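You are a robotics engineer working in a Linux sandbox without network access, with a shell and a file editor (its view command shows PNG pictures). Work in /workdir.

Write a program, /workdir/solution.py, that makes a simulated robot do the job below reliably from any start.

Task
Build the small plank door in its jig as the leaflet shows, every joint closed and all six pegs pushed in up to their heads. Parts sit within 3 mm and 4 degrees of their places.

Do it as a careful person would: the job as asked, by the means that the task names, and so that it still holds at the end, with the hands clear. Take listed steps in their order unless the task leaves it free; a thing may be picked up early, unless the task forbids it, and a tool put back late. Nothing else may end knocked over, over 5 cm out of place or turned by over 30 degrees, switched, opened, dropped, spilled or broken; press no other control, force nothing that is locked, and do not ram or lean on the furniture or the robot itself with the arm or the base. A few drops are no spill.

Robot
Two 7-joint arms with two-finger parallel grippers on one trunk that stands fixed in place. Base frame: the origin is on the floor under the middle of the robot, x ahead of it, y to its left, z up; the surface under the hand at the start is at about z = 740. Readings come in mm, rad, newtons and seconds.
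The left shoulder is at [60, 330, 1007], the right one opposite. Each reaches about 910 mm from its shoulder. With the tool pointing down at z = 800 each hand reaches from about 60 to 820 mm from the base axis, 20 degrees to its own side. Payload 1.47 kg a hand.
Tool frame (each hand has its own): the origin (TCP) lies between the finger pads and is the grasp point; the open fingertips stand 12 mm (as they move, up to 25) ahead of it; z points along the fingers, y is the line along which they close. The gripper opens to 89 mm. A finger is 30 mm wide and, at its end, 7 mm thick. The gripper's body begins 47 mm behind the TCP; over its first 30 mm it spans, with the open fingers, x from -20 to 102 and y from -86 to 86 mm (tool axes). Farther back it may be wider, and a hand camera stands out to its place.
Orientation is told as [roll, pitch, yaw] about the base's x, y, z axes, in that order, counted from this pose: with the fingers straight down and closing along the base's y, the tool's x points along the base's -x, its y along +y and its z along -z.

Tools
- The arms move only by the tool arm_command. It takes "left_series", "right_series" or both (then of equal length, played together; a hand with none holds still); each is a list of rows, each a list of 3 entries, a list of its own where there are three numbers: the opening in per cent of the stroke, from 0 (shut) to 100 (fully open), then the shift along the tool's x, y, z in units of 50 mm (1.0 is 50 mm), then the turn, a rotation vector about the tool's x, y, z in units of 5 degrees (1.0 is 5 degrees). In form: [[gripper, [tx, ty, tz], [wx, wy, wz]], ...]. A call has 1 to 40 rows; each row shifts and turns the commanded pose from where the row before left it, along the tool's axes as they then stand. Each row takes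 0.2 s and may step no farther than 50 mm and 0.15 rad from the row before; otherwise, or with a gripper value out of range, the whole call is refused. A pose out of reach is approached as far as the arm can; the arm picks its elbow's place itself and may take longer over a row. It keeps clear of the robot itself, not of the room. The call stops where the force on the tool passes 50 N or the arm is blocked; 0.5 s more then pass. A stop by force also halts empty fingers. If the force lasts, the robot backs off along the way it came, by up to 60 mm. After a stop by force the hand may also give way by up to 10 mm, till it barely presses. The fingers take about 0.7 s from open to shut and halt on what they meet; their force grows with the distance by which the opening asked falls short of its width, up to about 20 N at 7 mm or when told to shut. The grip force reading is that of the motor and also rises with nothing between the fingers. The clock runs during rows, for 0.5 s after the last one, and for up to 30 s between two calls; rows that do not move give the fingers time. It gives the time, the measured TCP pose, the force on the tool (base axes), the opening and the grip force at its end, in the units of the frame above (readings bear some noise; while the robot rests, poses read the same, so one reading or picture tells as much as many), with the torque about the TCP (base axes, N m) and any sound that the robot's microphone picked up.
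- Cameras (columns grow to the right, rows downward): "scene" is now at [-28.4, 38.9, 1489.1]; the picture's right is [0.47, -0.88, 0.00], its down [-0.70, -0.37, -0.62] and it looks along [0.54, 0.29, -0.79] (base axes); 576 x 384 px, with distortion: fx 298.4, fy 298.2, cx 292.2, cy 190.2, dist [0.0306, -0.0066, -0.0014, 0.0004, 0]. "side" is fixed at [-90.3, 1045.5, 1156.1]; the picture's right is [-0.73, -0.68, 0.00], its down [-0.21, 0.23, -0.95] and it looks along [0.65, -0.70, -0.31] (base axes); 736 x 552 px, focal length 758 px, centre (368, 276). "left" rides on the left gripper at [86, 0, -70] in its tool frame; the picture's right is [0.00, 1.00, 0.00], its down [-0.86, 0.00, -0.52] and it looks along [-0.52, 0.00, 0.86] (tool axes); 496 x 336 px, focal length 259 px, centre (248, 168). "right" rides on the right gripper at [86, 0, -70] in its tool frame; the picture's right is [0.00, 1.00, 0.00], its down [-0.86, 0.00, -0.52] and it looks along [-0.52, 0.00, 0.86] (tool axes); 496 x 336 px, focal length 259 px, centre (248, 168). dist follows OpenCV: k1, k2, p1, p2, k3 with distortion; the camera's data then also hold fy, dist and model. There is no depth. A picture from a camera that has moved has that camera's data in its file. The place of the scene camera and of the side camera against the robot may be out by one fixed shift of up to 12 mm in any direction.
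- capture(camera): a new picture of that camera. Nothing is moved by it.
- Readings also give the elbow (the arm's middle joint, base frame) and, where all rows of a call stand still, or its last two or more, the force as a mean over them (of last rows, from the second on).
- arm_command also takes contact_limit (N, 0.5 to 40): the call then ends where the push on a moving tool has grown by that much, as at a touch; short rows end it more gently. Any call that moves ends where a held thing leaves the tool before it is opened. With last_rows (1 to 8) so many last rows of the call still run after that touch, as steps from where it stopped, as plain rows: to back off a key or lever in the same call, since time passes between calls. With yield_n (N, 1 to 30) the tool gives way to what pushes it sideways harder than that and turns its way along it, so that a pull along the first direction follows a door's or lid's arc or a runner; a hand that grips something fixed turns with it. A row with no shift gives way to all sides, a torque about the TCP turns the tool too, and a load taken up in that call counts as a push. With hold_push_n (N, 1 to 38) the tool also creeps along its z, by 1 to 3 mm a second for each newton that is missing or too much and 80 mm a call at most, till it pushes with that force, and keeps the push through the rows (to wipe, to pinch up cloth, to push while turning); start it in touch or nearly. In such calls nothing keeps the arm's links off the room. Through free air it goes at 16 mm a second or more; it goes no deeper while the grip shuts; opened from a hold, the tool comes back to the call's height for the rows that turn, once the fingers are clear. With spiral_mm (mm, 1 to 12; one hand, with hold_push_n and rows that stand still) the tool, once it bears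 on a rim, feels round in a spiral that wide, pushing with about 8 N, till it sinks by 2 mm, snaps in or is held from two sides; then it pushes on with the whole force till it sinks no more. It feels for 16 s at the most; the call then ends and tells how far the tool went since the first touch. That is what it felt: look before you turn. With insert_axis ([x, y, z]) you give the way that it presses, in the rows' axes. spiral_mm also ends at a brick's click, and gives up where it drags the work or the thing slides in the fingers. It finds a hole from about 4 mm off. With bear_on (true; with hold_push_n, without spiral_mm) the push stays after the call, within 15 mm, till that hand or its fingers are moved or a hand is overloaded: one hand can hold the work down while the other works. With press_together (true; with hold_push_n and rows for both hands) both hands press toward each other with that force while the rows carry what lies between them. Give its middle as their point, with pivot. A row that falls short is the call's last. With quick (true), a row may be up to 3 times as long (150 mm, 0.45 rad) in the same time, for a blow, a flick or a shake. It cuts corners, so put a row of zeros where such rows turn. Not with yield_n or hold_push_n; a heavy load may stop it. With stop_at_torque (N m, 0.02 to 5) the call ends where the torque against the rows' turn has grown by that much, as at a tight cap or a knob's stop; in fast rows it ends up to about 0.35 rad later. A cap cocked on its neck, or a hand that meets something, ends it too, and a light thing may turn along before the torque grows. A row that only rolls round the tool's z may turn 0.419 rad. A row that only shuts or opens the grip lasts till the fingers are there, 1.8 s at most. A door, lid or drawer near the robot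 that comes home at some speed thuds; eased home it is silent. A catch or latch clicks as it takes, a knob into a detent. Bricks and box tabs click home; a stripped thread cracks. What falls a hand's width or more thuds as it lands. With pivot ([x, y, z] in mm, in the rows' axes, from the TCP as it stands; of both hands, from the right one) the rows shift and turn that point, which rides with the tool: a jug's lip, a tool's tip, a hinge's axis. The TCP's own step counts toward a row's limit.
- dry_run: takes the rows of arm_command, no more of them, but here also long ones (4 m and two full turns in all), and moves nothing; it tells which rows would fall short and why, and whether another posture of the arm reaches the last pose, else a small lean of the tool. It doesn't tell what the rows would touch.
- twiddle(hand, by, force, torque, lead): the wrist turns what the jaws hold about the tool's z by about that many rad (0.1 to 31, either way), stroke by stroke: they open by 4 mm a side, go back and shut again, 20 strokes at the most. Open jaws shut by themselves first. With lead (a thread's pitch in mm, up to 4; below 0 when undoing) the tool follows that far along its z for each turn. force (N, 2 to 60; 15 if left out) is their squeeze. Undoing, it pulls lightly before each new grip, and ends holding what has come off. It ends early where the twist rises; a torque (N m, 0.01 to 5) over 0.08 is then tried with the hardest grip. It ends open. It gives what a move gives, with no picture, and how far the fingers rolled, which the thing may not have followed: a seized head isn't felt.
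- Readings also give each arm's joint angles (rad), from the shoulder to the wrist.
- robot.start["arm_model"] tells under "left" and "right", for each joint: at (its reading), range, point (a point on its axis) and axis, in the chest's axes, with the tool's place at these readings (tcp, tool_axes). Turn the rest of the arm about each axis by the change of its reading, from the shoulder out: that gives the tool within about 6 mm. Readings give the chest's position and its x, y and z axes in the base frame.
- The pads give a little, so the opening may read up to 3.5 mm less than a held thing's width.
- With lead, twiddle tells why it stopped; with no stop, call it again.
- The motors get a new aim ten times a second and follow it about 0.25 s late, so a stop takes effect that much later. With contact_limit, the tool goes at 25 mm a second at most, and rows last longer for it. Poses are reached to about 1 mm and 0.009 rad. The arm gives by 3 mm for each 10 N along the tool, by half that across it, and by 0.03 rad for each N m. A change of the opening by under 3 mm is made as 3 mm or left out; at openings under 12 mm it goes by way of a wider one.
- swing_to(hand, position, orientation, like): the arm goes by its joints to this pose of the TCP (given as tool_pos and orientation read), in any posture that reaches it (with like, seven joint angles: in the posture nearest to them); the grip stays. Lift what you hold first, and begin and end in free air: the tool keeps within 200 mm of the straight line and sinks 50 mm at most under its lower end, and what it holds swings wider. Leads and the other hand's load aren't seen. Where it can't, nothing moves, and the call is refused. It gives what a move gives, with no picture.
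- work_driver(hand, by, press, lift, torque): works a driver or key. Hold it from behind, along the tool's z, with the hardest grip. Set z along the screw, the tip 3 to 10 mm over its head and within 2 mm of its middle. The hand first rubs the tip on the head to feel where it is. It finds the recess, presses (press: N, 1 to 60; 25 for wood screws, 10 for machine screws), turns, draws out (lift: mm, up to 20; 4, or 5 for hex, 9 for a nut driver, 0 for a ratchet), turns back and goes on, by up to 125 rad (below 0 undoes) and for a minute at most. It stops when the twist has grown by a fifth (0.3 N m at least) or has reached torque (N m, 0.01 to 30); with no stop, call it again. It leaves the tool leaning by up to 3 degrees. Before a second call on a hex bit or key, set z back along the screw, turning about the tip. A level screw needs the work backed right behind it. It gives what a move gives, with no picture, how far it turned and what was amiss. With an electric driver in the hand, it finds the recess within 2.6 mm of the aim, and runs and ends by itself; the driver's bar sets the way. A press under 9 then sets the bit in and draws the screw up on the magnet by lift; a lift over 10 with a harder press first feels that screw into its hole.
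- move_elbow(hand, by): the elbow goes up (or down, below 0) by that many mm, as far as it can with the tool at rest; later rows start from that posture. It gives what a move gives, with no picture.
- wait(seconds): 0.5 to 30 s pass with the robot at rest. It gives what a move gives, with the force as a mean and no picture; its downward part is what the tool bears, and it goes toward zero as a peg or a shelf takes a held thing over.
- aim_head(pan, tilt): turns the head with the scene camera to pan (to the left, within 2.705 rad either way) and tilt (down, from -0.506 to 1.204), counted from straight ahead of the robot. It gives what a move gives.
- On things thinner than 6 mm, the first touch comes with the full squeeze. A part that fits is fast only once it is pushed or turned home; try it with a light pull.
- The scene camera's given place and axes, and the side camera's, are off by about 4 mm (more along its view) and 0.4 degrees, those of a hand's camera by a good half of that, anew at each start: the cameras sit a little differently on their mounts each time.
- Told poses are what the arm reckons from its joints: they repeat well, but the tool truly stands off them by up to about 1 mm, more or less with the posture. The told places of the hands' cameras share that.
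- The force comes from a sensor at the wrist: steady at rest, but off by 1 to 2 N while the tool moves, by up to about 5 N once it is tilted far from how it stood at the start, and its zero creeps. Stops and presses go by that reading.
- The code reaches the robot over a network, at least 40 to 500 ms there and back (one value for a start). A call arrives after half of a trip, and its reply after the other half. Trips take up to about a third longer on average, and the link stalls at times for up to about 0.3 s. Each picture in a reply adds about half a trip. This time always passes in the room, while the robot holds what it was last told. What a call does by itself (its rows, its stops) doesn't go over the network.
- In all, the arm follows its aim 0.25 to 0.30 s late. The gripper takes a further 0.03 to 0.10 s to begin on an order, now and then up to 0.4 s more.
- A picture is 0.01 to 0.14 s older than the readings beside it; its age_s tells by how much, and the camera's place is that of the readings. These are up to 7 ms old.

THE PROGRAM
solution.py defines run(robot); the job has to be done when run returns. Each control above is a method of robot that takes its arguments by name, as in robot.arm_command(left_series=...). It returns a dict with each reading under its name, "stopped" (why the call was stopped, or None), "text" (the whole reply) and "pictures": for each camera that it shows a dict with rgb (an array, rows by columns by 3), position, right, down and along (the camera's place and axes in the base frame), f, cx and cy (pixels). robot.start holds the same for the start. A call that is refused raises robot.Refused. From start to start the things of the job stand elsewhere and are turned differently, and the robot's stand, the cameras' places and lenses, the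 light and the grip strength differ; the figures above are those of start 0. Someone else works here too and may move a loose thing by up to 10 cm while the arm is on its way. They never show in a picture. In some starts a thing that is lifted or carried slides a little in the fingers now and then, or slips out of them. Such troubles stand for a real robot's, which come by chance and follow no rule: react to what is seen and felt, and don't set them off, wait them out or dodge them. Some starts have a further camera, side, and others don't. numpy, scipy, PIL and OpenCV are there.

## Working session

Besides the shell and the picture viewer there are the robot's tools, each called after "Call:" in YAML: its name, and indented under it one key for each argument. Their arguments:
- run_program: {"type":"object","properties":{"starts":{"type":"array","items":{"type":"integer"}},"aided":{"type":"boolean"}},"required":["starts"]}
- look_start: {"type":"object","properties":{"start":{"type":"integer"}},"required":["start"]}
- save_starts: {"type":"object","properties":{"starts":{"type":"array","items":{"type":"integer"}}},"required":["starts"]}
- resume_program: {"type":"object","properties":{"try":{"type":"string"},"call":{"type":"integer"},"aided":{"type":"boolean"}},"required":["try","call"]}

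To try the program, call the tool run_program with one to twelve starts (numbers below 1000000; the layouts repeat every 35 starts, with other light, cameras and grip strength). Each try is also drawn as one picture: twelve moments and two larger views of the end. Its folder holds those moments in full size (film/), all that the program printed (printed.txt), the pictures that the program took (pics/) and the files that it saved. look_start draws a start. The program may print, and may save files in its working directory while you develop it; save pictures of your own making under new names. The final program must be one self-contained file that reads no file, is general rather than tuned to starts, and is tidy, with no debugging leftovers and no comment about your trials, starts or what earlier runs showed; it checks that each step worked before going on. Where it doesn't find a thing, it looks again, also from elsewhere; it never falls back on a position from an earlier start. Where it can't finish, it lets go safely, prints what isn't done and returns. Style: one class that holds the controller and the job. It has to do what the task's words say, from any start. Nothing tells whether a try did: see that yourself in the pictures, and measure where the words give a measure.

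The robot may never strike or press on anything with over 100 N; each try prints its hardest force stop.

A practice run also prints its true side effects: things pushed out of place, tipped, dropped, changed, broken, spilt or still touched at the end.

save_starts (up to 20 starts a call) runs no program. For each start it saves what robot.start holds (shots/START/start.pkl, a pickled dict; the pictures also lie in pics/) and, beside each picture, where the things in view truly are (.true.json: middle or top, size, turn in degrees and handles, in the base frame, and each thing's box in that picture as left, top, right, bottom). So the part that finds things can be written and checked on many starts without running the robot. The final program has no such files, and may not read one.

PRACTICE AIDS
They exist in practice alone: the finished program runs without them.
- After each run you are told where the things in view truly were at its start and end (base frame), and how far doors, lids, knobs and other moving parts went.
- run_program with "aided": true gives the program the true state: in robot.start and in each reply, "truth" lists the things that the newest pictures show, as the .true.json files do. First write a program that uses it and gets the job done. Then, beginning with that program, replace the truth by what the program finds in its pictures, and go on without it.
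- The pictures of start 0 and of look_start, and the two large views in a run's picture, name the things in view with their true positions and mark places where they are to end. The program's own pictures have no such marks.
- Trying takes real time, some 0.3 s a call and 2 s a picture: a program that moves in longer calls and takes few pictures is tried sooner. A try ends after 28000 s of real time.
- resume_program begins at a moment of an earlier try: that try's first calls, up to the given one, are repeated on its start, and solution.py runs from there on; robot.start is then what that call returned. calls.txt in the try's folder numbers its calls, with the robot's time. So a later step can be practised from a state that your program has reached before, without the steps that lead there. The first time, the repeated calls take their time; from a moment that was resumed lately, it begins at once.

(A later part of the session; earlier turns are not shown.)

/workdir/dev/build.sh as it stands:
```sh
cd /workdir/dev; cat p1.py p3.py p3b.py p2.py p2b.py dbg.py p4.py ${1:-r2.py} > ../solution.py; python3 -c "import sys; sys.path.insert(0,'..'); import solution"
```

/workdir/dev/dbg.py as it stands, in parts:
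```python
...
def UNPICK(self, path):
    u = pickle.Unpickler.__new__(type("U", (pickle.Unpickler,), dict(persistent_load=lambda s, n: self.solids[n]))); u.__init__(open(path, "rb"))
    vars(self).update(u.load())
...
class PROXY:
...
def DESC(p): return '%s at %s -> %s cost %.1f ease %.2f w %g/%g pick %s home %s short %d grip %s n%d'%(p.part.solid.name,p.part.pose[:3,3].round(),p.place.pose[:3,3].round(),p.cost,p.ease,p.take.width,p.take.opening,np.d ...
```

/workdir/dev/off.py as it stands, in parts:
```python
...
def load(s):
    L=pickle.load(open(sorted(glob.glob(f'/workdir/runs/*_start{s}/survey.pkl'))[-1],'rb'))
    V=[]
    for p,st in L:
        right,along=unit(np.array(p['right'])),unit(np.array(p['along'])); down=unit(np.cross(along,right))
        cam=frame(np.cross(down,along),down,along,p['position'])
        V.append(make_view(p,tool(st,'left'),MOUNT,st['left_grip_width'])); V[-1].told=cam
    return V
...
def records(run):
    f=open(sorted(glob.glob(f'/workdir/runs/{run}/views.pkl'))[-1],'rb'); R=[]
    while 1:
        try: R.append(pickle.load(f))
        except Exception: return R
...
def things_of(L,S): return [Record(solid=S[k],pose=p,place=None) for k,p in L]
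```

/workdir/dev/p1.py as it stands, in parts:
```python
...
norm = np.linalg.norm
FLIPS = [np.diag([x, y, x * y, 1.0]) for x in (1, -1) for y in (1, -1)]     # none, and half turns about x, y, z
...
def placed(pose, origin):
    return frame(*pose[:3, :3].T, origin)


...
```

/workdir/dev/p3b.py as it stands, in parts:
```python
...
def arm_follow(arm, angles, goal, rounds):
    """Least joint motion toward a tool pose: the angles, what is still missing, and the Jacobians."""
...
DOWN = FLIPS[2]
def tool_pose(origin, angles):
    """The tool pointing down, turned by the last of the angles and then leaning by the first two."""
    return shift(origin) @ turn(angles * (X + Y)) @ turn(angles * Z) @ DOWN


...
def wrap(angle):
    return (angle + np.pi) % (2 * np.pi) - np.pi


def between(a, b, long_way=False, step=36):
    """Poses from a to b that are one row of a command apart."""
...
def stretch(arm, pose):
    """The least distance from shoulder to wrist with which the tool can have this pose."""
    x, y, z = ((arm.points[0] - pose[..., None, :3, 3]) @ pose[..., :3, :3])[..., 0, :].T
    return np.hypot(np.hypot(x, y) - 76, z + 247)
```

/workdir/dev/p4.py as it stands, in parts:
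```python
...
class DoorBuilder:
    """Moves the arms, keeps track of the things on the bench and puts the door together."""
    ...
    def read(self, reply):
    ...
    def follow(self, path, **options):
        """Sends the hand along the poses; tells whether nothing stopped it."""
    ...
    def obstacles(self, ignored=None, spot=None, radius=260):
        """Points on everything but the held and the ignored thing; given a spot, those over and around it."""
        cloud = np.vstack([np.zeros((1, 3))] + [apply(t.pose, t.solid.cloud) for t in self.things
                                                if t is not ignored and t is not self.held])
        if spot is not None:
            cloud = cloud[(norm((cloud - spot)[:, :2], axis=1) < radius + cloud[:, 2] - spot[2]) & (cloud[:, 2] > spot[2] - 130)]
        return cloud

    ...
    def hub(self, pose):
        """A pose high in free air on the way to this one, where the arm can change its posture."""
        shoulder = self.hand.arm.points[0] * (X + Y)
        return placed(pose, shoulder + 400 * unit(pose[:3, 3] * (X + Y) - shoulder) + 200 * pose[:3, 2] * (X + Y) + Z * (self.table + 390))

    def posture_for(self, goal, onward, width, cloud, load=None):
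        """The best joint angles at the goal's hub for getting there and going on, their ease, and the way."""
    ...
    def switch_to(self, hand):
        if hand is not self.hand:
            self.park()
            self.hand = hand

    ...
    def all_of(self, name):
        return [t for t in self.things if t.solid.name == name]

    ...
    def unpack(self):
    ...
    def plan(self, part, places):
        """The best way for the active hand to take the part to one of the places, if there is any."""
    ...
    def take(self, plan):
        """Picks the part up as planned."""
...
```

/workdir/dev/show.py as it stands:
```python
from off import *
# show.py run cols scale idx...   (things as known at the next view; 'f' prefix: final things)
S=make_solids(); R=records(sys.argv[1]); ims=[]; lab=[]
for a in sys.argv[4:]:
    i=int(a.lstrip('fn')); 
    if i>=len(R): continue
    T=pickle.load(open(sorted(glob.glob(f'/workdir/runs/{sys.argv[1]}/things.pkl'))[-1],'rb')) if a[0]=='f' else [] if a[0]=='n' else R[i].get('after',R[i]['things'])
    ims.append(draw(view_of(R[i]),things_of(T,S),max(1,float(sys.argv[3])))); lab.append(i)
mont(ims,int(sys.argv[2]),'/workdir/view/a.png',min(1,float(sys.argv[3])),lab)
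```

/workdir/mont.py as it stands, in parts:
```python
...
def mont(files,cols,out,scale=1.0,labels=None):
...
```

```bash
cd /workdir/dev; grep -v "   text\|unseen" ../runs/013_start5/log.txt | awk '$1>=545 && $1<=566 || $1>=607 && $1<=665' | cut -c1-200; python3 show.py 013_start5 3 1.25 n9 n10 11 n15 n16 18 n19 n20 6
```

```text
  545    view 4
  545   track stile 47 [0.66] [375.77 339.92 834.46] [ 0.09 -0.   -0.1   0.22 -0.    0.05]
  548    move [ 572.68  348.23 1029.49] miss [ 0.46 -0.57 -0.78  0.13  0.18 -0.04] F [-0.1  1.4 -0.9] [-0.15  0.    0.01] 22.1  
  549    view 5
  549   track stile 47 [0.62] [ 572.22  339.24 1018.01] [ 0.08  0.06 -0.13 -0.14  0.02  0.04]
  551    move [ 572.6   348.27 1005.38] miss [ 0.91 -0.7  -0.93  0.12  0.04 -0.08] F [-0.1  1.2 -0.7] [-0.11  0.    0.01] 22.1 {'contact_limit': 8} 
  551    view 6
  551   track stile 47 [0.63] [572.05 339.68 993.54] [ 0.02 -0.04  0.07 -0.02  0.03  0.04]
  551   track middle rail 26 [0.28 0.35] [572.49 340.58 869.89] [ 0.21  1.23  0.06 -0.17 -0.06 -0.51]
  553    move [ 572.57  348.22 1003.46] miss [ 1.01 -0.67 -1.08  0.11  0.02 -0.13] F [-0.7  0.9 -1. ] [-0.09 -0.09  0.04] 22.1  
  556    move [572.57 348.22 992.46] miss [ 0.76 -0.77 -1.59  0.11  0.13 -0.13] F [ 0.2  1.7 -0.5] [-0.16  0.02 -0.01] 22.1 {'contact_limit': 6} 
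  556   probe 39 [0. 0.] True level 30.2
  560    move [572.57 348.22 964.46] miss [ 0.48 -0.37 -1.38  0.11  0.02 -0.13] F [ 0.1  1.4 -0.9] [-0.13  0.    0.01] 22.1 {'contact_limit': 14} 
  564    move [572.57 348.22 957.46] miss [-1.25 -0.27  4.27 -0.08  0.13 -0.23] F [-0.9  2.2  8.3] [-0.12  0.04  0.01] 22.1 {'contact_limit': 14} 
  564   home level 1.4 short 0
  607 PLAN peg at [420.  59. 768.] -> [569. 175. 787.] cost 3.5 ease 0.04 w 12/26 pick [  1. -23.   2.] home [ -0. -20.  -0.] short 0 grip [-37.   1.  15.] n19
  611    move [383.86  57.55 839.98] miss [-1.1   0.02 -0.37  0.22 -0.12  0.21] F [-0.3  0.8  0.6] [-0.12  0.   -0.04] 70.4  
  611    view 14
  611   track peg 37 [0.52] [420.22  58.7  768.16] [ 0.04  0.13  0.06 -0.01  0.01 -0.02]
  612    move [383.86  57.55 839.98] miss [-1.06  0.12 -0.28  0.22 -0.12  0.21] F [0.  0.8 0.6] [-0.12  0.05 -0.04] 26.2  
  614    move [383.89  57.7  780.01] miss [-0.8   0.28 -0.32  0.22 -0.11  0.23] F [-0.2  0.5  0.4] [-0.06  0.01 -0.01] 26.2 {'contact_limit': 8} 
  614    view 15
  614   track peg 37 [0.48] [420.28  58.8  768.29] [ 0.07  0.07  0.14 -0.    0.04 -0.02]
  615    move [383.89  57.7  780.01] miss [-1.08  0.48 -0.2   0.18 -0.11  0.12] F [-0.4 -0.2  0.5] [-0.11  0.07 -0.09] 12.2  
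  617    move [345.98  56.64 777.74] miss [-1.09  0.71 -0.    0.2  -0.11  0.17] F [-0.3  0.7  0.6] [-0.11  0.01 -0.04] 12.2 {'contact_limit': 25} 
  620    move [345.98  56.64 852.74] miss [-0.41  0.35 -1.49  0.2  -0.11  0.17] F [0.  0.6 0.1] [-0.1   0.02 -0.04] 12.2 {'contact_limit': 25} 
  620    view 16
  623    move [471.01 175.73 800.76] miss [-1.18  0.83 -1.44  0.22  0.29  0.29] F [0.1 0.6 0.2] [-0.08  0.03 -0.02] 12.2  
  623    view 17
  624    move [495.01 175.72 800.76] miss [-0.84  0.82 -1.99  0.05  0.07  0.13] F [0.1 0.8 0.2] [-0.13  0.04 -0.04] 12.2 {'contact_limit': 8} 
  625    view 18
  626    move [497.01 175.72 800.76] miss [-0.8   0.52 -1.9   0.05  0.07  0.13] F [-0.1  0.8  0.4] [-0.12  0.02 -0.04] 12.2  
  629    move [508.01 175.72 800.76] miss [-1.92  0.52  0.01 -0.11  0.29  0.02] F [-2.   0.4  3. ] [-0.11 -0.05 -0.05] 12.2 {'contact_limit': 6} 
  629   probe 30 [0. 0.] True level 24.7
  632    move [527.01 175.71 800.76] miss [-2.46  1.01 -0.01  0.01  0.29  0.02] F [-3.5  0.7  3.3] [-0.1  -0.14 -0.04] 12.2 {'contact_limit': 14} 
  635    move [534.01 175.71 800.76] miss [-2.97  0.81 -0.25 -0.11  0.18  0.02] F [-2.8 -0.6  1.5] [-0.14  0.   -0.08] 12.2 {'contact_limit': 14} 
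  635   home level -0.3 short 0
  636    move [534.01 175.71 800.76] miss [-1.57 -0.39 -1.08 -0.11  0.18  0.02] F [0.1 0.2 0.1] [-0.03  0.02 -0.01] 25.9  
  638    move [469.01 175.73 800.76] miss [-2.19  0.53 -0.43 -0.11  0.18  0.02] F [-0.1  0.7  0.1] [-0.11  0.01 -0.03] 25.9 {'contact_limit': 15} 
  639    move [498.17 232.29 933.55] miss [-2.3  -0.16 -0.55  0.09  0.28 -0.2 ] F [-0.3  1.4  1.1] [-0.13  0.03 -0.06] 89.0  
  640    view 19
  642    move [ 522.27  178.88 1129.85] miss [-1.86 -0.65 -0.61 -0.15 -0.02  0.01] F [-0.2  1.1  1.1] [-0.09  0.03 -0.04] 89.0  
  644    swing [-2.02  0.31  2.66  2.05 -0.97  1.51  2.53] [-1.87  0.34  2.55  2.05 -1.01  1.55  2.55]
  646    move [518.14  91.17 869.9 ] miss [ 0.4   0.66 -0.52 -0.08 -0.09 -0.08] F [ 0.8  0.3 -0.5] [0.01 0.06 0.08] 89.0  
  647    view 20
  647   track stile 138 [0.66] [572.06 339.12 790.33] [ 0.75 -1.51  0.15  0.37  0.12  0.66]
  647   track peg 98 [0.44 0.34 0.23 0.22 0.23 0.15 0.19 0.2  0.5 ] [566.67 174.68 785.59] [-0.62 -1.01 -1.89 -1.27 -1.57  0.49]
  647   inspect [-3.26  0.61 -0.98 -1.27 -1.57  0.49]
  649    move [ 497.5   267.5  1129.85] miss [ 0.38  0.05 -0.33  0.04  0.06 -0.09] F [ 0.5  0.4 -0.4] [-0.01  0.04  0.04] 89.0  
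  652    swing [ 0.84 -0.32 -0.5   2.21 -0.87  0.5  -2.22] [ 0.8  -0.31 -0.47  2.21 -0.84  0.49 -2.24]
  655    move [481.49 174.1  790.63] miss [-0.53  0.5  -0.2  -0.1  -0.09  0.01] F [0.  1.2 1.3] [-0.12  0.17 -0.13] 0.0  
  656    move [510.49 174.09 790.63] miss [ 0.29 -0.31  0.23 -0.01 -0.09  0.09] F [-0.4  0.9  1.1] [-0.08  0.1  -0.1 ] 0.0 {'contact_limit': 8} 
  661    move [529.75 174.09 790.63] miss [-6.97  0.22  7.   -0.02 -0.61 -0.21] F [-16.5   3.3   6.7] [-0.09  0.1  -0.06] 0.0 {'contact_limit': 28} 
  661   pressed -0.1524599253619565
  663    move [481.49 174.1  790.63] miss [ 6.11  0.49 -6.77 -0.1   0.19  0.01] F [-0.2  1.2  1.1] [-0.11  0.11 -0.14] 0.0  
```

View /workdir/view/a.png

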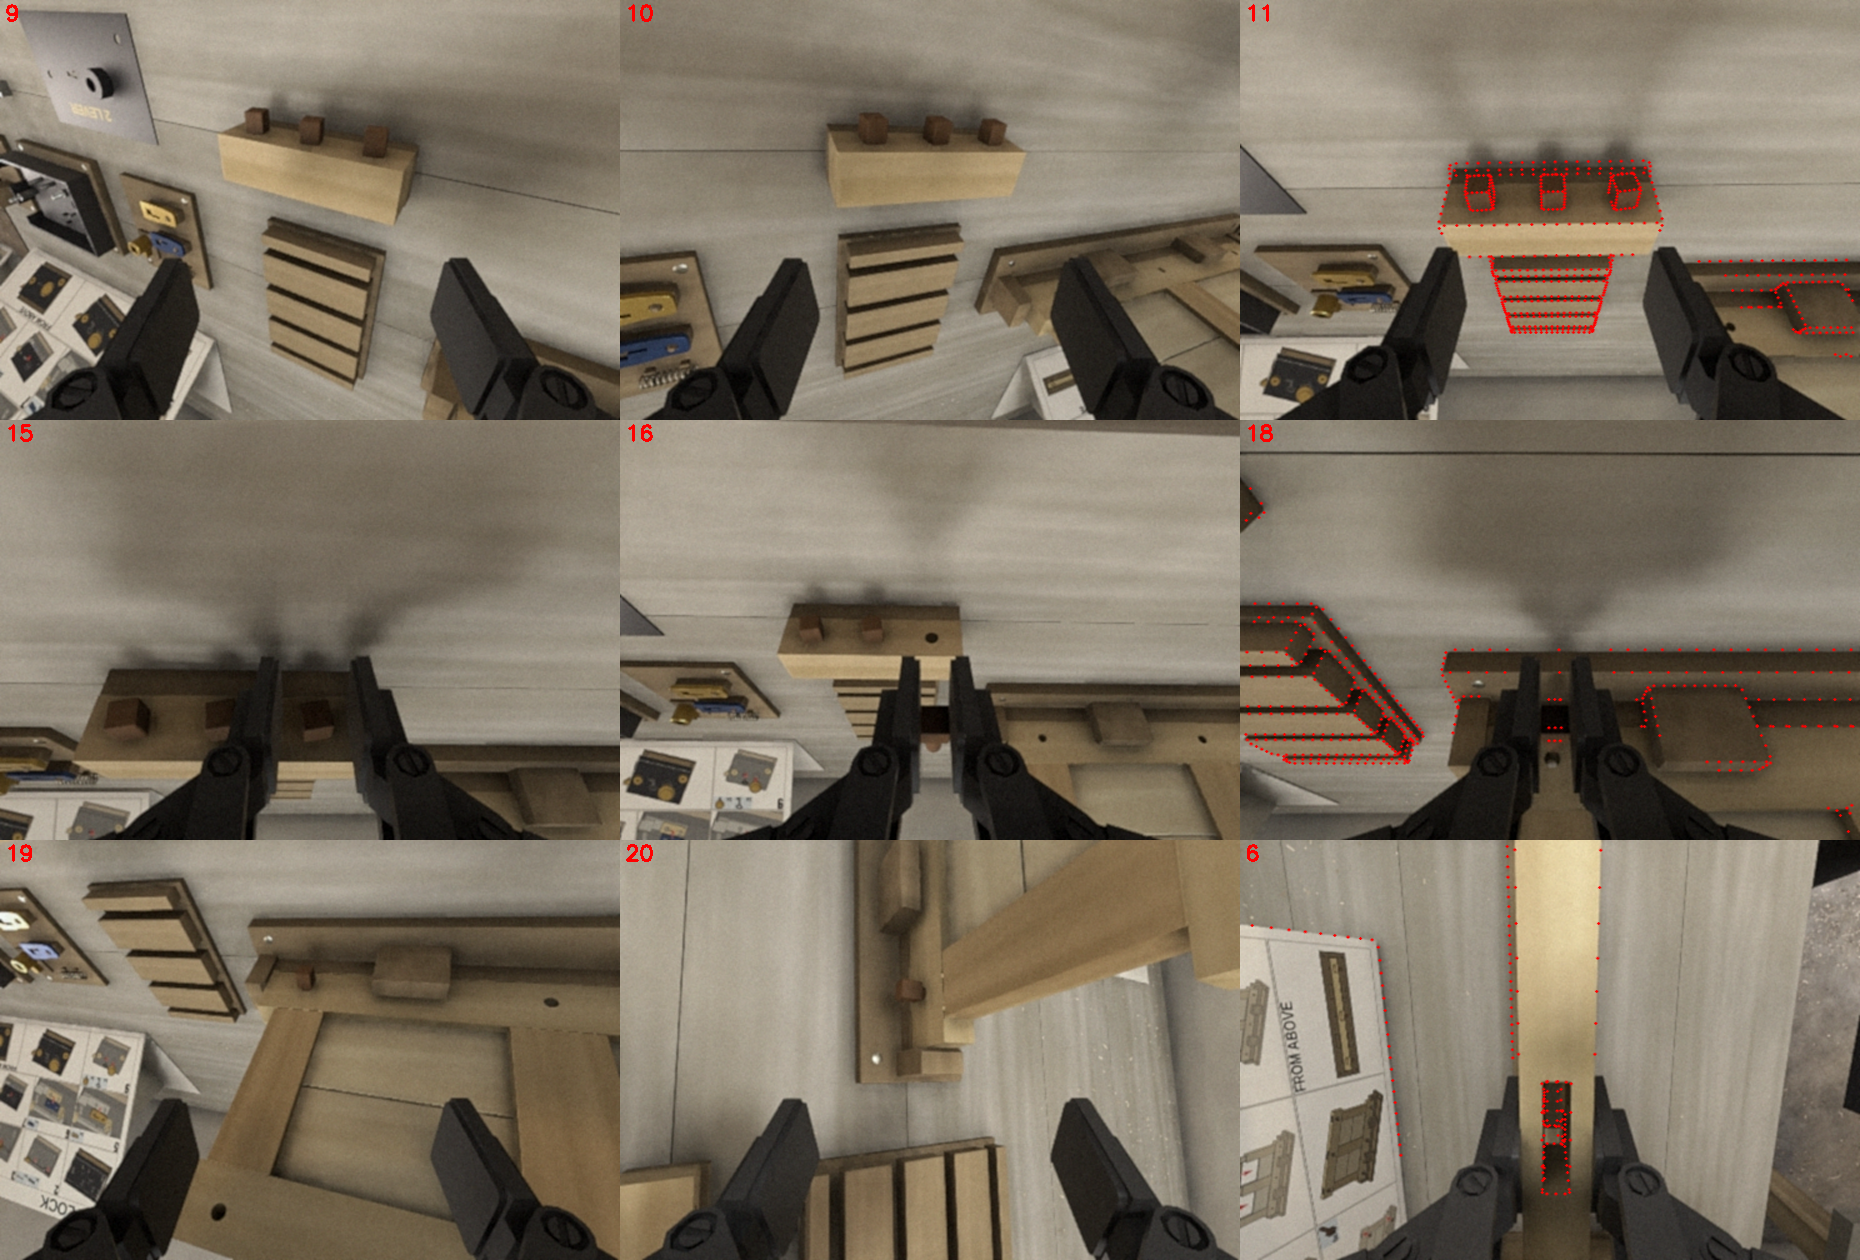

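```bash
cd /workdir/dev; cat > t9.py <<'E'
from off import *
ims=[]
for run,idx in (('013_start5',(9,11,15,16,18,19,20)),('012_start28',(58,59)),('010_start0',(0,)),('010_start3',(1,)),('010_start19',(0,))):
    R=records(run)
    for i in idx:
        rgb=cv2.GaussianBlur(cv2.imdecode(R[i]['png'],1).astype(np.float32),(0,0),1.0)
        l=np.log(rgb+10); r=l[...,0]-l[...,1]; w=l[...,1]-l[...,2]
        grey=rgb.mean(2); lit=(grey>0.7*np.median(grey))&(rgb.max(2)<250); warm=l[...,0]-l[...,2]; n=lit&(warm<np.percentile(warm[lit],40))
        red=(r-np.median(r[n]))-0.4*(w-np.median(w[n]))
        ims.append(cv2.applyColorMap(np.clip(red*600+30,0,255).astype(np.uint8),cv2.COLORMAP_TURBO))
mont(ims,3,'/workdir/view/a.png',1,list(range(len(ims))))
E
python3 t9.py
```

```text
(no output)
```

View /workdir/view/a.png

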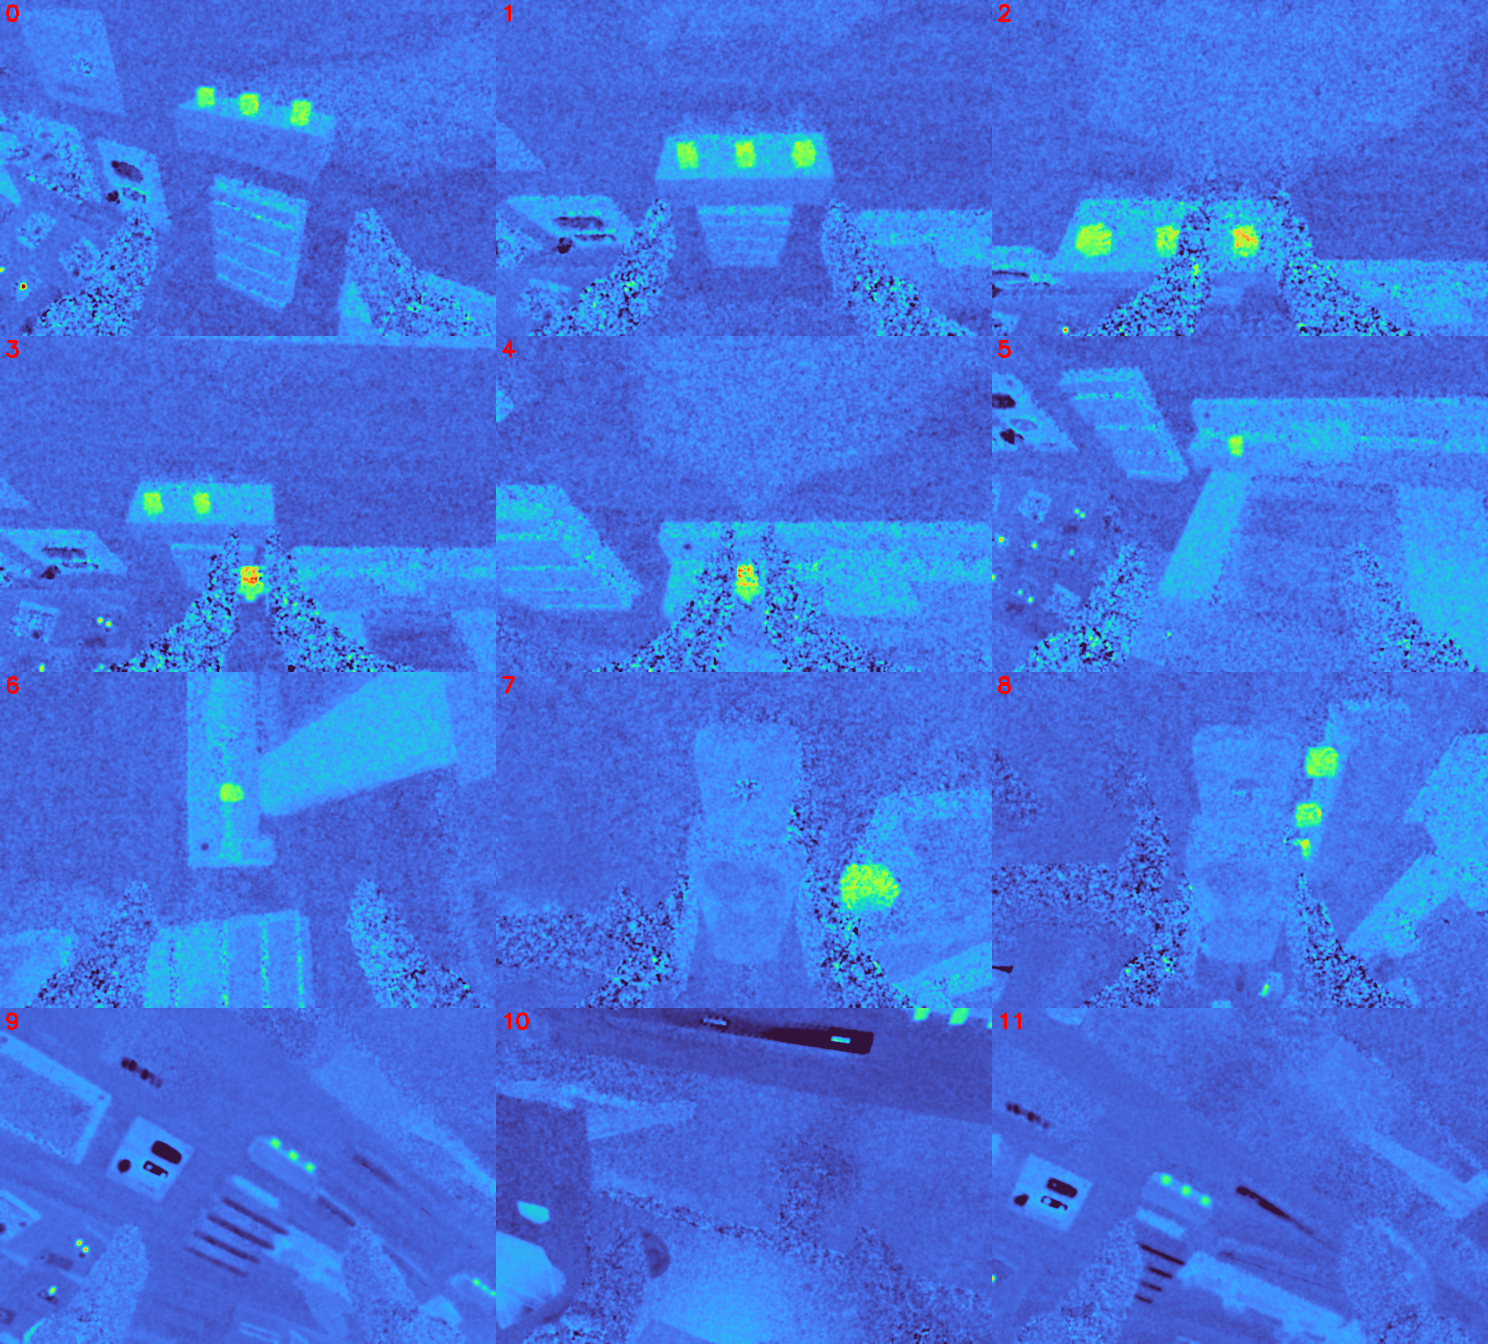

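```bash
cd /workdir/dev; python3 show.py 012_start5 3 1.25 n60 n62 63 n64 n65 n84 n38 n39 n45
```

```text
(no output)
```

View /workdir/view/a.png

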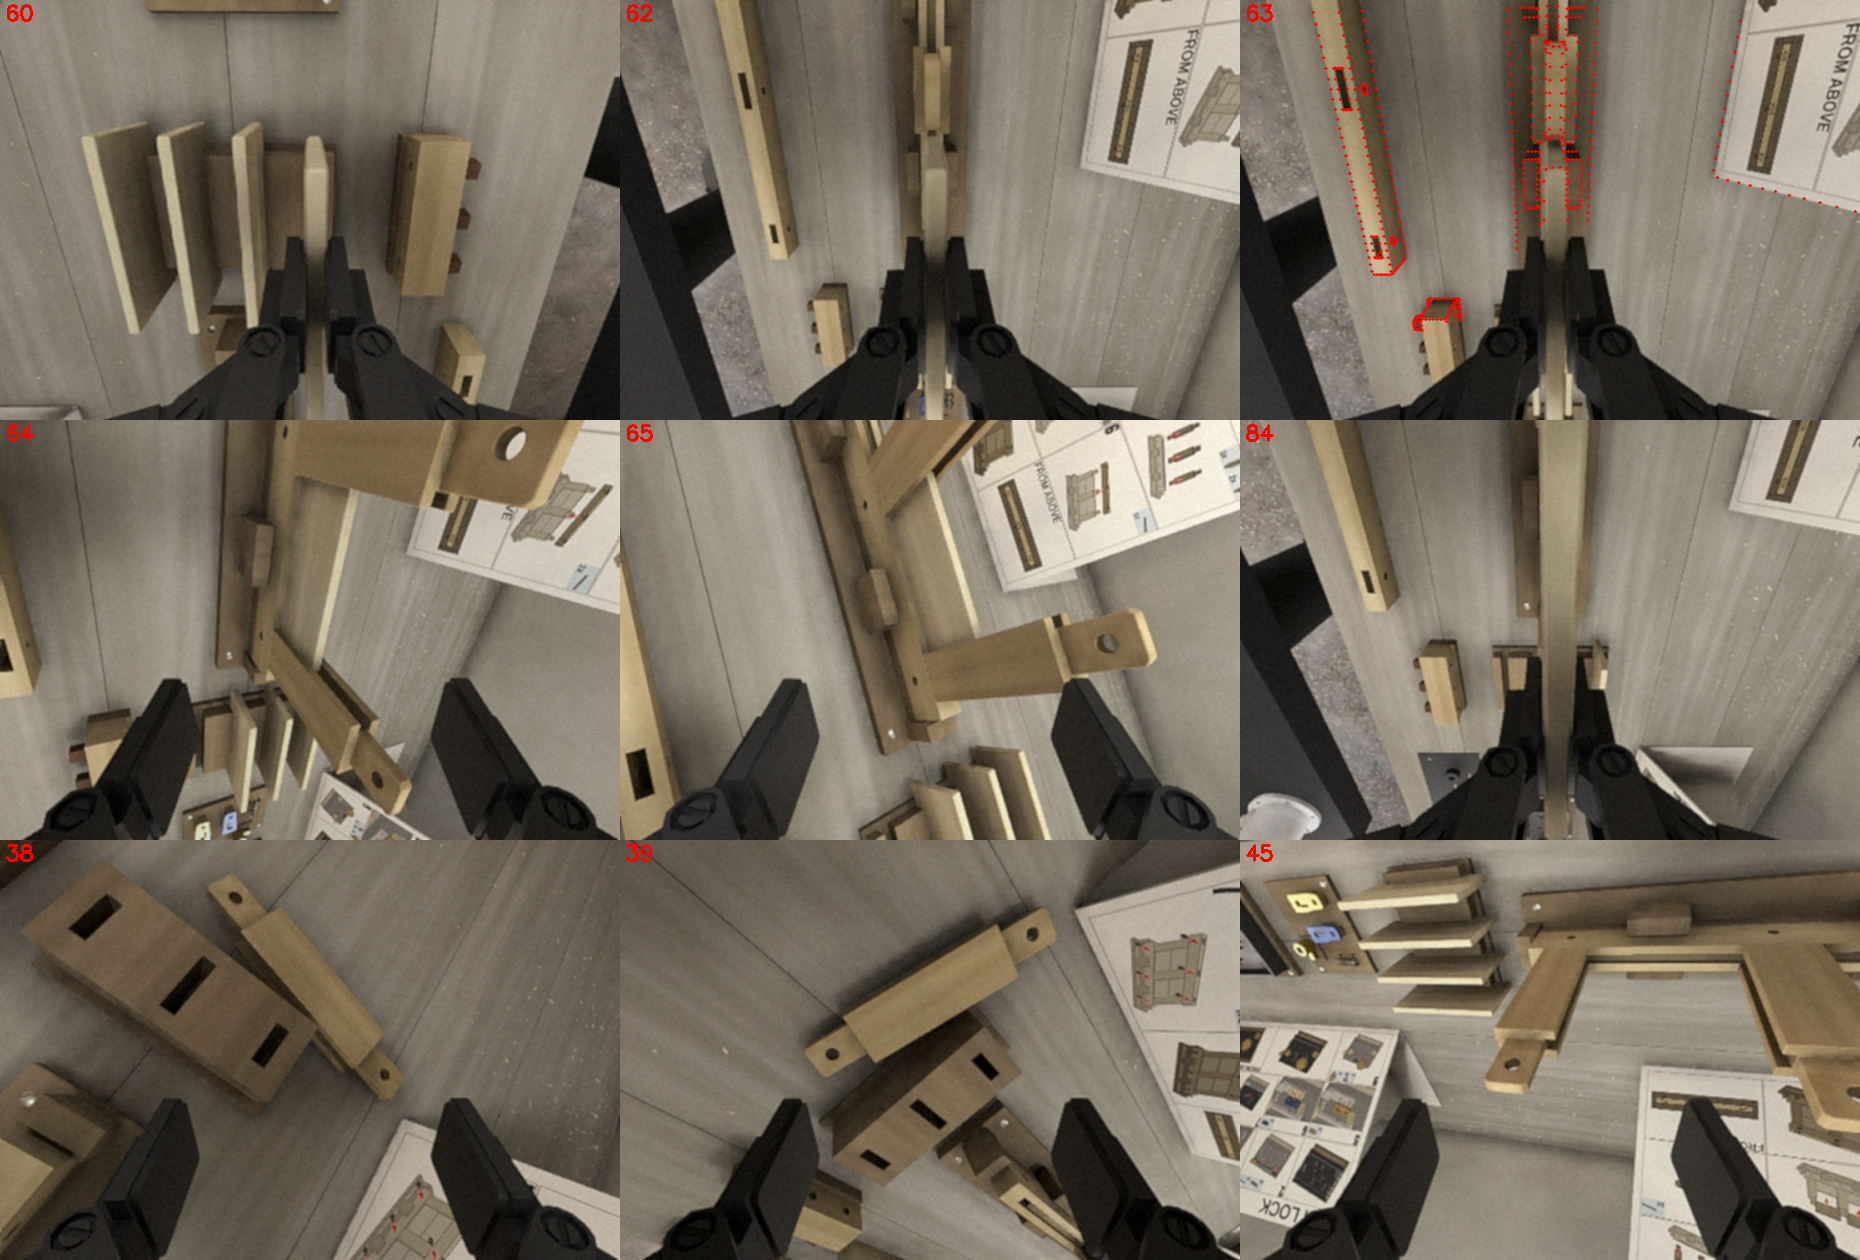

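```bash
cd /workdir/dev; grep -v "   text\|unseen\|view" ../runs/012_start5/log.txt | awk '$1>=528 && $1<=570 || $1>=648 && $1<=672 || $1>=698 && $1<=718|| $1>=750 && $1<=767' | sed 's/miss \[[^]]*\]//' | cut -c1-130
cat > offb.py <<'E'
from off import *
for f in ('dbg','p4'): exec(compile(open(f'/workdir/dev/{f}.py').read(),f'/workdir/dev/{f}.py','exec'))
def LOG(*a): print(*a)
B=DoorBuilder(Record(start=pickle.load(open('/workdir/shots/3/start.pkl','rb'))))
def setup(f):
    B.things=things_of(pickle.load(open(f,'rb')),B.solids); B.hand=B.hands[0]
    for t in B.things:
        t.moves=0
        if t.solid.fixed and t.pose[0,0]<0: t.pose=t.pose@FLIPS[3]
    B.unpack()
def desc(p): return 'None' if p is None else DESC(p)
E
cat > t10.py <<'E'
from offb import *
def why(plan):
    cloud=B.obstacles(plan.part); arm=B.hand.arm
    a,e,way=B.posture_for(plan.above,plan.path,plan.take.opening,cloud); a=a[None]; T=[]
    tree=cKDTree(cloud[cloud[:,2]>B.table+60])
    for pose in [B.hub(plan.above),*way,*plan.path]:
        s=arm_follow(arm,a,pose,3); a=s.angles; el,wr=s.points[:,3],s.points[:,5]
        fa=wr+(el-wr)*np.linspace(0,.8,5)[:,None,None]
        T.append(np.r_[(2-s.miss)/1.5,(2.65-a[:,3])/.2,(np.minimum(a-arm.limits[0],arm.limits[1]-a).min(1)-.08)/.3,(np.linalg.svd(s.jacobian,compute_uv=False)[:,-1]-.04)/.1,(norm(el[:,:2],axis=1)-225)/40,(el[:,2]-B.table-150)/80,(tree.query(fa)[0].min(0)-68)/25,(wr[:,2]-B.table-98)/25,a[0]])
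    T=np.array(T); print(' miss j4 lim sv elxy elz fore wrz',T[:,:8].min(0),T[:,:8].argmin(0),len(way),T[T[:,:8].min(1).argmin(),8:])
for st,kind,step in ((320,'stile',4),(349,'peg',5),(349,'peg',6)):
    UNPICK(B,'../runs/013_start5/state_%d.pkl'%st)
    for part in [t for t in B.all_of(kind) if not t.place][::2]:
        t=time.time(); p=B.plan(part,B.steps[step]); print(desc(p),'%.1f'%(time.time()-t))
        if p: why(p)
E
python3 t10.py
```

```text
  529    move [ 571.47  274.02 1051.05]  F [ 0.2  0.2 -0.8] [-0.02  0.02  0.02] 8.0 {'contact_limit': 8} 
  530   track middle rail 70 [0.52 0.54] [571.34 340.02 871.19] [-0.34 -0.76  1.22 -0.26  0.09 -0.09]
  532    move [ 571.29  273.79 1049.71]  F [ 0.5  0.3 -1.2] [-0.02  0.07  0.02] 8.0  
  536    move [ 571.29  273.79 1038.71]  F [ 0.3  0.3 -0.6] [-0.01  0.05  0.02] 8.0 {'contact_limit': 6} 
  536   probe 166 [0. 0.] True level 159.6
  538    move [ 571.29  273.79 1012.71]  F [ 0.6  0.5 -1.3] [-0.02  0.1   0.02] 8.0 {'contact_limit': 8} 
  539   track middle rail 69 [0.5  0.53] [571.74 339.75 870.68] [ 0.41 -0.26 -0.51 -0.24 -0.29  0.14]
  542    move [ 571.39  273.78 1010.5 ]  F [ 0.3  0.  -1. ] [0.03 0.05 0.01] 8.0  
  547    move [571.39 273.78 999.5 ]  F [-0.1  0.4 -0.7] [-0.04 -0.02  0.02] 8.0 {'contact_limit': 6} 
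  547   probe 127 [0. 0.] True level 120.0
  559    move [571.39 273.78 905.96]  F [ 0.5  0.1 -0.6] [0.01 0.08 0.01] 8.0 {'contact_limit': 14} 
  560    move [571.39 273.78 903.5 ]  F [ 0.1 -0.1 -0.9] [0.05 0.02 0.01] 8.0 {'contact_limit': 14} 
  563    move [571.39 273.78 899.5 ]  F [ 0.4  0.4 -1.2] [-0.01  0.05  0.02] 8.0 {'contact_limit': 14} 
  563   home level 20.6 short 20
  565    move [571.39 273.78 899.5 ]  F [ 0.4  0.1 -0.7] [0.01 0.05 0.03] 22.1  
  648    move [ 572.43  406.99 1074.56]  F [-0.2  0.8 -0.3] [-0.13 -0.03  0.02] 8.0  
  650    move [ 572.43  406.99 1050.56]  F [-0.4  0.5 -0.4] [-0.08 -0.06  0.01] 8.0 {'contact_limit': 8} 
  651   track middle rail 69 [0.55] [572.4  340.31 870.7 ] [ 0.12  0.11 -0.01 -0.05  0.06  0.05]
  652    move [ 572.53  407.07 1048.54]  F [-0.3  0.4 -0.3] [-0.07 -0.05  0.02] 8.0  
  654    move [ 572.53  407.07 1037.54]  F [0.  0.5 0.1] [-0.05  0.02  0.01] 8.0 {'contact_limit': 6} 
  654   probe 166 [0. 0.] True level 159.1
  655    move [ 572.53  407.07 1011.54]  F [-0.4  1.  -0.3] [-0.12 -0.06  0.01] 8.0 {'contact_limit': 8} 
  656   track middle rail 67 [0.49 0.52] [572.45 339.87 871.14] [ 0.05 -0.45  0.44  0.22 -0.26  0.22]
  657    move [ 572.34  406.74 1009.8 ]  F [-0.3  1.1 -0.5] [-0.14 -0.03  0.02] 8.0  
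  660    move [572.34 406.74 998.8 ]  F [ 0.   0.9 -0.5] [-0.11 -0.01 -0.01] 8.0 {'contact_limit': 6} 
  660   probe 127 [0. 0.] True level 120.0
  667    move [572.34 406.74 905.27]  F [-0.2  2.6  0.7] [-0.03 -0.07  0.02] 8.0 {'contact_limit': 14} 
  668    move [572.34 406.74 902.8 ]  F [0.1 3.4 0.4] [0.04 0.01 0.01] 8.0 {'contact_limit': 14} 
  670    move [572.34 406.74 898.8 ]  F [0.3 2.7 0.6] [ 0.09 -0.05  0.02] 8.0 {'contact_limit': 14} 
  670   home level 21.4 short 20
  671    move [572.34 406.74 898.8 ]  F [ 0.1  0.5 -0.1] [-0.08  0.02  0.  ] 22.1  
  698    move [ 571.33  229.46 1050.47]  F [ 0.6  0.4 -0.6] [-0.07  0.09  0.01] 8.0  
  700    move [ 571.33  229.46 1026.47]  F [ 0.2  0.5 -0.5] [-0.1   0.03  0.  ] 8.0 {'contact_limit': 8} 
  701    move [ 571.33  229.46 1024.47]  F [ 0.3  0.4 -0.4] [-0.07  0.05 -0.01] 8.0  
  703    move [ 571.33  229.46 1013.47]  F [ 0.2  0.7 -0.4] [-0.11  0.04  0.01] 8.0 {'contact_limit': 6} 
  703   probe 100 [0. 0.] True level 92.3
  705    move [571.33 229.46 987.47]  F [ 0.3  0.9 -0.6] [-0.09  0.03  0.  ] 8.0 {'contact_limit': 8} 
  707    move [571.33 229.46 985.47]  F [ 0.3  1.1 -0.3] [-0.13  0.04  0.  ] 8.0  
  710    move [571.33 229.46 974.47]  F [0.3 1.4 0.2] [-0.06  0.   -0.01] 8.0 {'contact_limit': 6} 
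  710   probe 61 [0. 0.] True level 53.8
  715    move [571.33 229.46 924.47]  F [0.9 3.8 1.6] [ 0.1   0.02 -0.05] 8.0 {'contact_limit': 14} 
  717    move [571.33 229.46 917.47]  F [0.2 4.  6.8] [ 0.02  0.09 -0.04] 8.0 {'contact_limit': 14} 
  717   home level 0.5 short 0
  751    move [ 572.21  402.69 1025.95]  F [ 0.6  0.4 -0.5] [-0.06  0.09  0.01] 8.0 {'contact_limit': 8} 
  752    move [ 572.21  402.69 1023.95]  F [-0.1  0.5 -0.7] [-0.1  0.   0. ] 8.0  
  754    move [ 572.21  402.69 1012.95]  F [ 0.5  0.2 -0.3] [-0.05  0.08  0.01] 8.0 {'contact_limit': 6} 
  754   probe 100 [0. 0.] True level 92.3
  755    move [572.21 402.69 986.95]  F [ 0.2  0.  -0.4] [-0.02  0.03  0.  ] 8.0 {'contact_limit': 8} 
  757    move [572.21 402.69 984.95]  F [-0.2  0.3 -0.8] [-0.07 -0.01  0.  ] 8.0  
  760    move [572.21 402.69 973.95]  F [-0.2  0.1 -0.4] [-0.05 -0.04  0.  ] 8.0 {'contact_limit': 6} 
  760   probe 61 [0. 0.] True level 53.3
  764    move [572.21 402.69 923.95]  F [ 0.2  0.3 -0.6] [-0.08  0.02  0.  ] 8.0 {'contact_limit': 14} 
  766    move [572.21 402.69 916.95]  F [-0.2  1.1  8.3] [-0.11  0.12 -0.02] 8.0 {'contact_limit': 14} 
  766   home level 1.0 short 0
  767    move [572.21 402.69 916.95]  F [ 0.3 -0.1 -0.1] [0.   0.05 0.  ] 22.1  
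stile at [377. 340. 760.] -> [572. 340. 950.] cost -0.1 ease 0.25 w 22/36 pick [-30.   0.  90.] home [-30.   0.  90.] short 0 grip [  1. -22.  13.] n23 10.4
 miss j4 lim sv elxy elz fore wrz [1.33 0.25 0.38 2.9  9.35 0.34 5.09 5.11] [35 20 18 37  0 18 39 18] 16 [-1.99  1.86  1.55  2.6  -1.31  1.5  -0.94]
peg at [420. -18. 768.] -> [569. 175. 787.] cost 1.5 ease 0.61 w 12/26 pick [  0. -20.   0.] home [ -0. -20.  -0.] short 0 grip [-37.   1.  15.] n21 1.0
 miss j4 lim sv elxy elz fore wrz [1.33 0.61 1.84 0.64 3.17 4.36 3.03 7.32] [21 28 28 23 21 35 35 16] 14 [-1.21  0.43  1.76  2.53 -1.1   0.67 -1.75]
peg at [420.  59. 766.] -> [569. 175. 787.] cost 2.7 ease 0.13 w 12/26 pick [ -0. -21.  -0.] home [ -0. -20.  -0.] short 0 grip [-37.   1.  15.] n19 6.4
 miss j4 lim sv elxy elz fore wrz [1.33 0.13 1.52 0.68 3.94 4.26 3.   7.21] [20 20 20 19 19 33 33 16] 14 [-1.05  0.32  1.85  2.62 -1.1   0.63 -1.44]
peg at [420. -18. 768.] -> [569. 175. 953.] cost 0.1 ease 1.00 w 12/26 pick [-0. -0.  0.] home [-0. -0. -0.] short 0 grip [-27.  -0.   8.] n23 0.4
 miss j4 lim sv elxy elz fore wrz [1.33 2.25 2.71 1.85 5.07 3.25 5.09 7.41] [ 7 19  2  6  6 17 17 19] 15 [-0.45  0.73  1.83  1.6  -0.71  1.72 -1.8 ]
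peg at [420.  59. 766.] -> [569. 175. 953.] cost 0.2 ease 1.00 w 12/26 pick [-0. -1. -0.] home [-0. -0. -0.] short 0 grip [-27.  -0.   8.] n21 0.4
 miss j4 lim sv elxy elz fore wrz [1.33 1.09 2.16 2.07 5.72 4.03 4.9  7.33] [ 3 18 18  4  4 15 15 17] 13 [-0.71  0.67  1.44  2.43 -0.96  0.87 -1.71]
```

```bash
cd /workdir/dev; cat > r3.py <<'E'


def run(robot):
    B = DoorBuilder(PROXY(robot)); B.hand = B.hands[1]; B.switch_to(B.hands[0]); h = B.hand
    for like in ([-1.05, 0.32, 1.85, 2.3, -1.1, 0.63, -1.44], [0, -0.25, 0, 2, 0, 1.65, 0], [-1.99, 1.5, 1.55, 2.3, -1.31, 1.5, -0.94]):
      for tilt in (-0.35, -0.9):
        for yaw in (0, 1.57):
            try:
                pose = tool_pose((520, 330, 1130), np.array([0, tilt, yaw]))
                a = wrap(arm_follow(h.arm, np.array([like], float), pose, 30).angles)[0]
                B.read(B.robot.swing_to(hand="left", position=list(pose[:3, 3]), orientation=list(Rotation.from_matrix((pose @ DOWN)[:3, :3]).as_euler("xyz")), like=list(a))); h.aim = h.pose
                p0 = placed(pose, (520, 330, 930)); B.follow(between(h.aim, p0))
                B.follow(between(h.aim, placed(pose, (250, 330, 930)), step=20))
                LOG("END", like[0], tilt, yaw, h.pose[:3, 3], h.angles, stretch(h.arm, h.pose))
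                B.follow(between(h.aim, p0) + between(p0, pose))
            except robot.Refused as e: LOG("REF", e)
E
echo '{"limit": 200, "text": 1}' > conf.json; sh build.sh r3.py
```

```text
(no output)
```

Call:
run_program:
  starts: [5]

```text
start 5: the program ran to its end; ended at 158 s after 49 calls; force stops 0; side effects: none; picture: runs/014_start5/film.png
truly, at the start (base frame, mm): door stile middle [468.0, 372.0, 760.0], turned 103.0 degrees; door stile middle [377.0, 340.0, 760.0], turned -90.0 degrees; end rail middle [314.0, 596.0, 751.0], turned 171.0 degrees; middle rail middle [770.0, 706.0, 761.0], turned 114.0 degrees; end rail middle [633.0, 699.0, 754.0], turned -102.0 degrees; door board middle [512.0, 20.0, 781.0], turned -90.0 degrees; door board middle [552.0, 20.0, 781.0], turned -90.0 degrees; door board middle [592.0, 20.0, 781.0], turned -90.0 degrees; door board middle [632.0, 20.0, 781.0], turned -90.0 degrees; oak peg middle [420.0, 679.0, 767.0], turned -90.0 degrees; oak peg middle [420.0, 641.0, 767.0], turned -90.0 degrees; oak peg middle [420.0, 603.0, 767.0], turned -90.0 degrees; oak peg middle [420.0, 59.0, 767.0], turned -90.0 degrees; oak peg middle [420.0, 21.0, 767.0], turned -90.0 degrees; oak peg middle [420.0, -17.0, 767.0], turned -90.0 degrees; brass lever middle [520.0, -149.0, 759.0], turned -90.0 degrees
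truly, at the end (base frame, mm): door stile middle [468.0, 372.0, 760.0], turned 103.0 degrees; door stile middle [377.0, 340.0, 760.0], turned -90.0 degrees; end rail middle [314.0, 596.0, 751.0], turned 171.0 degrees; middle rail middle [770.0, 706.0, 761.0], turned 114.0 degrees; end rail middle [633.0, 699.0, 754.0], turned -102.0 degrees; door board middle [512.0, 20.0, 781.0], turned -90.0 degrees; door board middle [552.0, 20.0, 781.0], turned -90.0 degrees; door board middle [592.0, 20.0, 781.0], turned -90.0 degrees; door board middle [632.0, 20.0, 781.0], turned -90.0 degrees; oak peg middle [420.0, 679.0, 767.0], turned -90.0 degrees; oak peg middle [420.0, 641.0, 767.0], turned -90.0 degrees; oak peg middle [420.0, 603.0, 767.0], turned -90.0 degrees; oak peg middle [420.0, 59.0, 767.0], turned -90.0 degrees; oak peg middle [420.0, 21.0, 767.0], turned -90.0 degrees; oak peg middle [420.0, -17.0, 767.0], turned -90.0 degrees; dead bolt middle [372.0, -448.0, 747.0], turned -90.0 degrees
```

```bash
cd /workdir; d=$(ls -d runs/014*); grep "END\|REF\|out of reach" $d/log.txt | cut -c1-230
```

```text
   13    text left hand out of reach, approached as far as the arm can: row 14 (row 14: the arm would meet the robot's body; short by 19.0 mm and 0.0 rad) | left joints allow a turn about the tool's z of: [0.0, -6.109]
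   13 END -1.05 -0.35 0 [269.8 330.9 929.5] [-2.35  1.79  2.55  3.07 -0.84  1.59 -2.43] 139.02468398927965
   18 END -1.05 -0.35 1.57 [251.1 330.2 929.3] [-2.48  1.85  2.67  3.11 -0.69  1.59 -0.96] 132.7616190253925
   24    text left hand out of reach, approached as far as the arm can: row 7 (row 7: the arm would meet the robot's body; short by 10.0 mm and 0.0 rad) | left joints allow a turn about the tool's z of: [1.92, 0.0]
   24 END -1.05 -0.9 0 [393.5 329.  929.9] [-2.92  0.85  2.46  3.05 -1.93  0.12 -1.75] 95.16335200759255
   28    text left hand out of reach, approached as far as the arm can: row 7 (row 7: the arm would meet the robot's body; short by 10.0 mm and 0.0 rad) | left joints allow a turn about the tool's z of: [3.491, 0.0]
   28 END -1.05 -0.9 1.57 [393.3 330.  929.6] [-2.93  0.85  2.46  3.05 -1.94  0.12 -0.18] 94.76897698638281
   35 END 0 -0.35 0 [250.5 328.8 929.6] [-0.29 -1.73  0.27  3.15  0.37  1.39  2.85] 133.71718701864611
   43 END 0 -0.35 1.57 [250.3 330.  929.8] [ 0.1  -1.71 -0.09  3.16 -0.12  1.34 -1.47] 133.03675107222426
   50    text left hand out of reach, approached as far as the arm can: row 11 (row 11: the arm would meet the robot's body; short by 18.0 mm and 0.0 rad) | left joints allow a turn about the tool's z of: [0.0, 0.0]
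   50 END 0 -0.9 0 [326.2 329.4 929.5] [ 0.32 -1.04  0.21  3.08  2.49 -0.35  1.04] 30.59265633372756
   59    text left hand out of reach, approached as far as the arm can: row 8 (row 8: the arm would meet the robot's body; short by 5.0 mm and 0.0 rad) | left joints allow a turn about the tool's z of: [0.175, -3.316]
   59 END 0 -0.9 1.57 [369.8 329.3 930.3] [-1.03 -0.89  0.41  3.17 -1.46 -0.79 -0.39] 70.94712118356553
   67    text left hand out of reach, approached as far as the arm can: row 14 (row 14: the arm would meet the robot's body; short by 10.0 mm and 0.0 rad) | left joints allow a turn about the tool's z of: [0.0, -6.109]
   67 END -1.99 -0.35 0 [260.2 331.1 929. ] [-2.57  1.75  2.68  3.11 -0.65  1.48 -2.6 ] 134.7181094923747
   73 END -1.99 -0.35 1.57 [250.6 330.4 928.7] [-2.29  1.94  2.61  3.09 -0.8   1.74 -0.83] 132.45931617057855
   78    text left hand out of reach, approached as far as the arm can: row 8 (row 8: joint 1 at its end (1 is at the shoulder); short by 19.0 mm and 0.0 rad) | left joints allow a turn about the tool's z of: [1.396, 0.0]
   78 END -1.99 -0.9 0 [384.  329.6 930.1] [-3.07  0.85  2.56  3.08 -1.92  0.02 -1.76] 85.18611436264793
   84    text left hand out of reach, approached as far as the arm can: row 8 (row 8: the arm would meet the robot's body; short by 19.0 mm and 0.0 rad) | left joints allow a turn about the tool's z of: [2.967, 0.0]
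   84 END -1.99 -0.9 1.57 [384.5 330.4 930.1] [-3.06  0.85  2.55  3.07 -1.94  0.03 -0.17] 85.39621166836044
```

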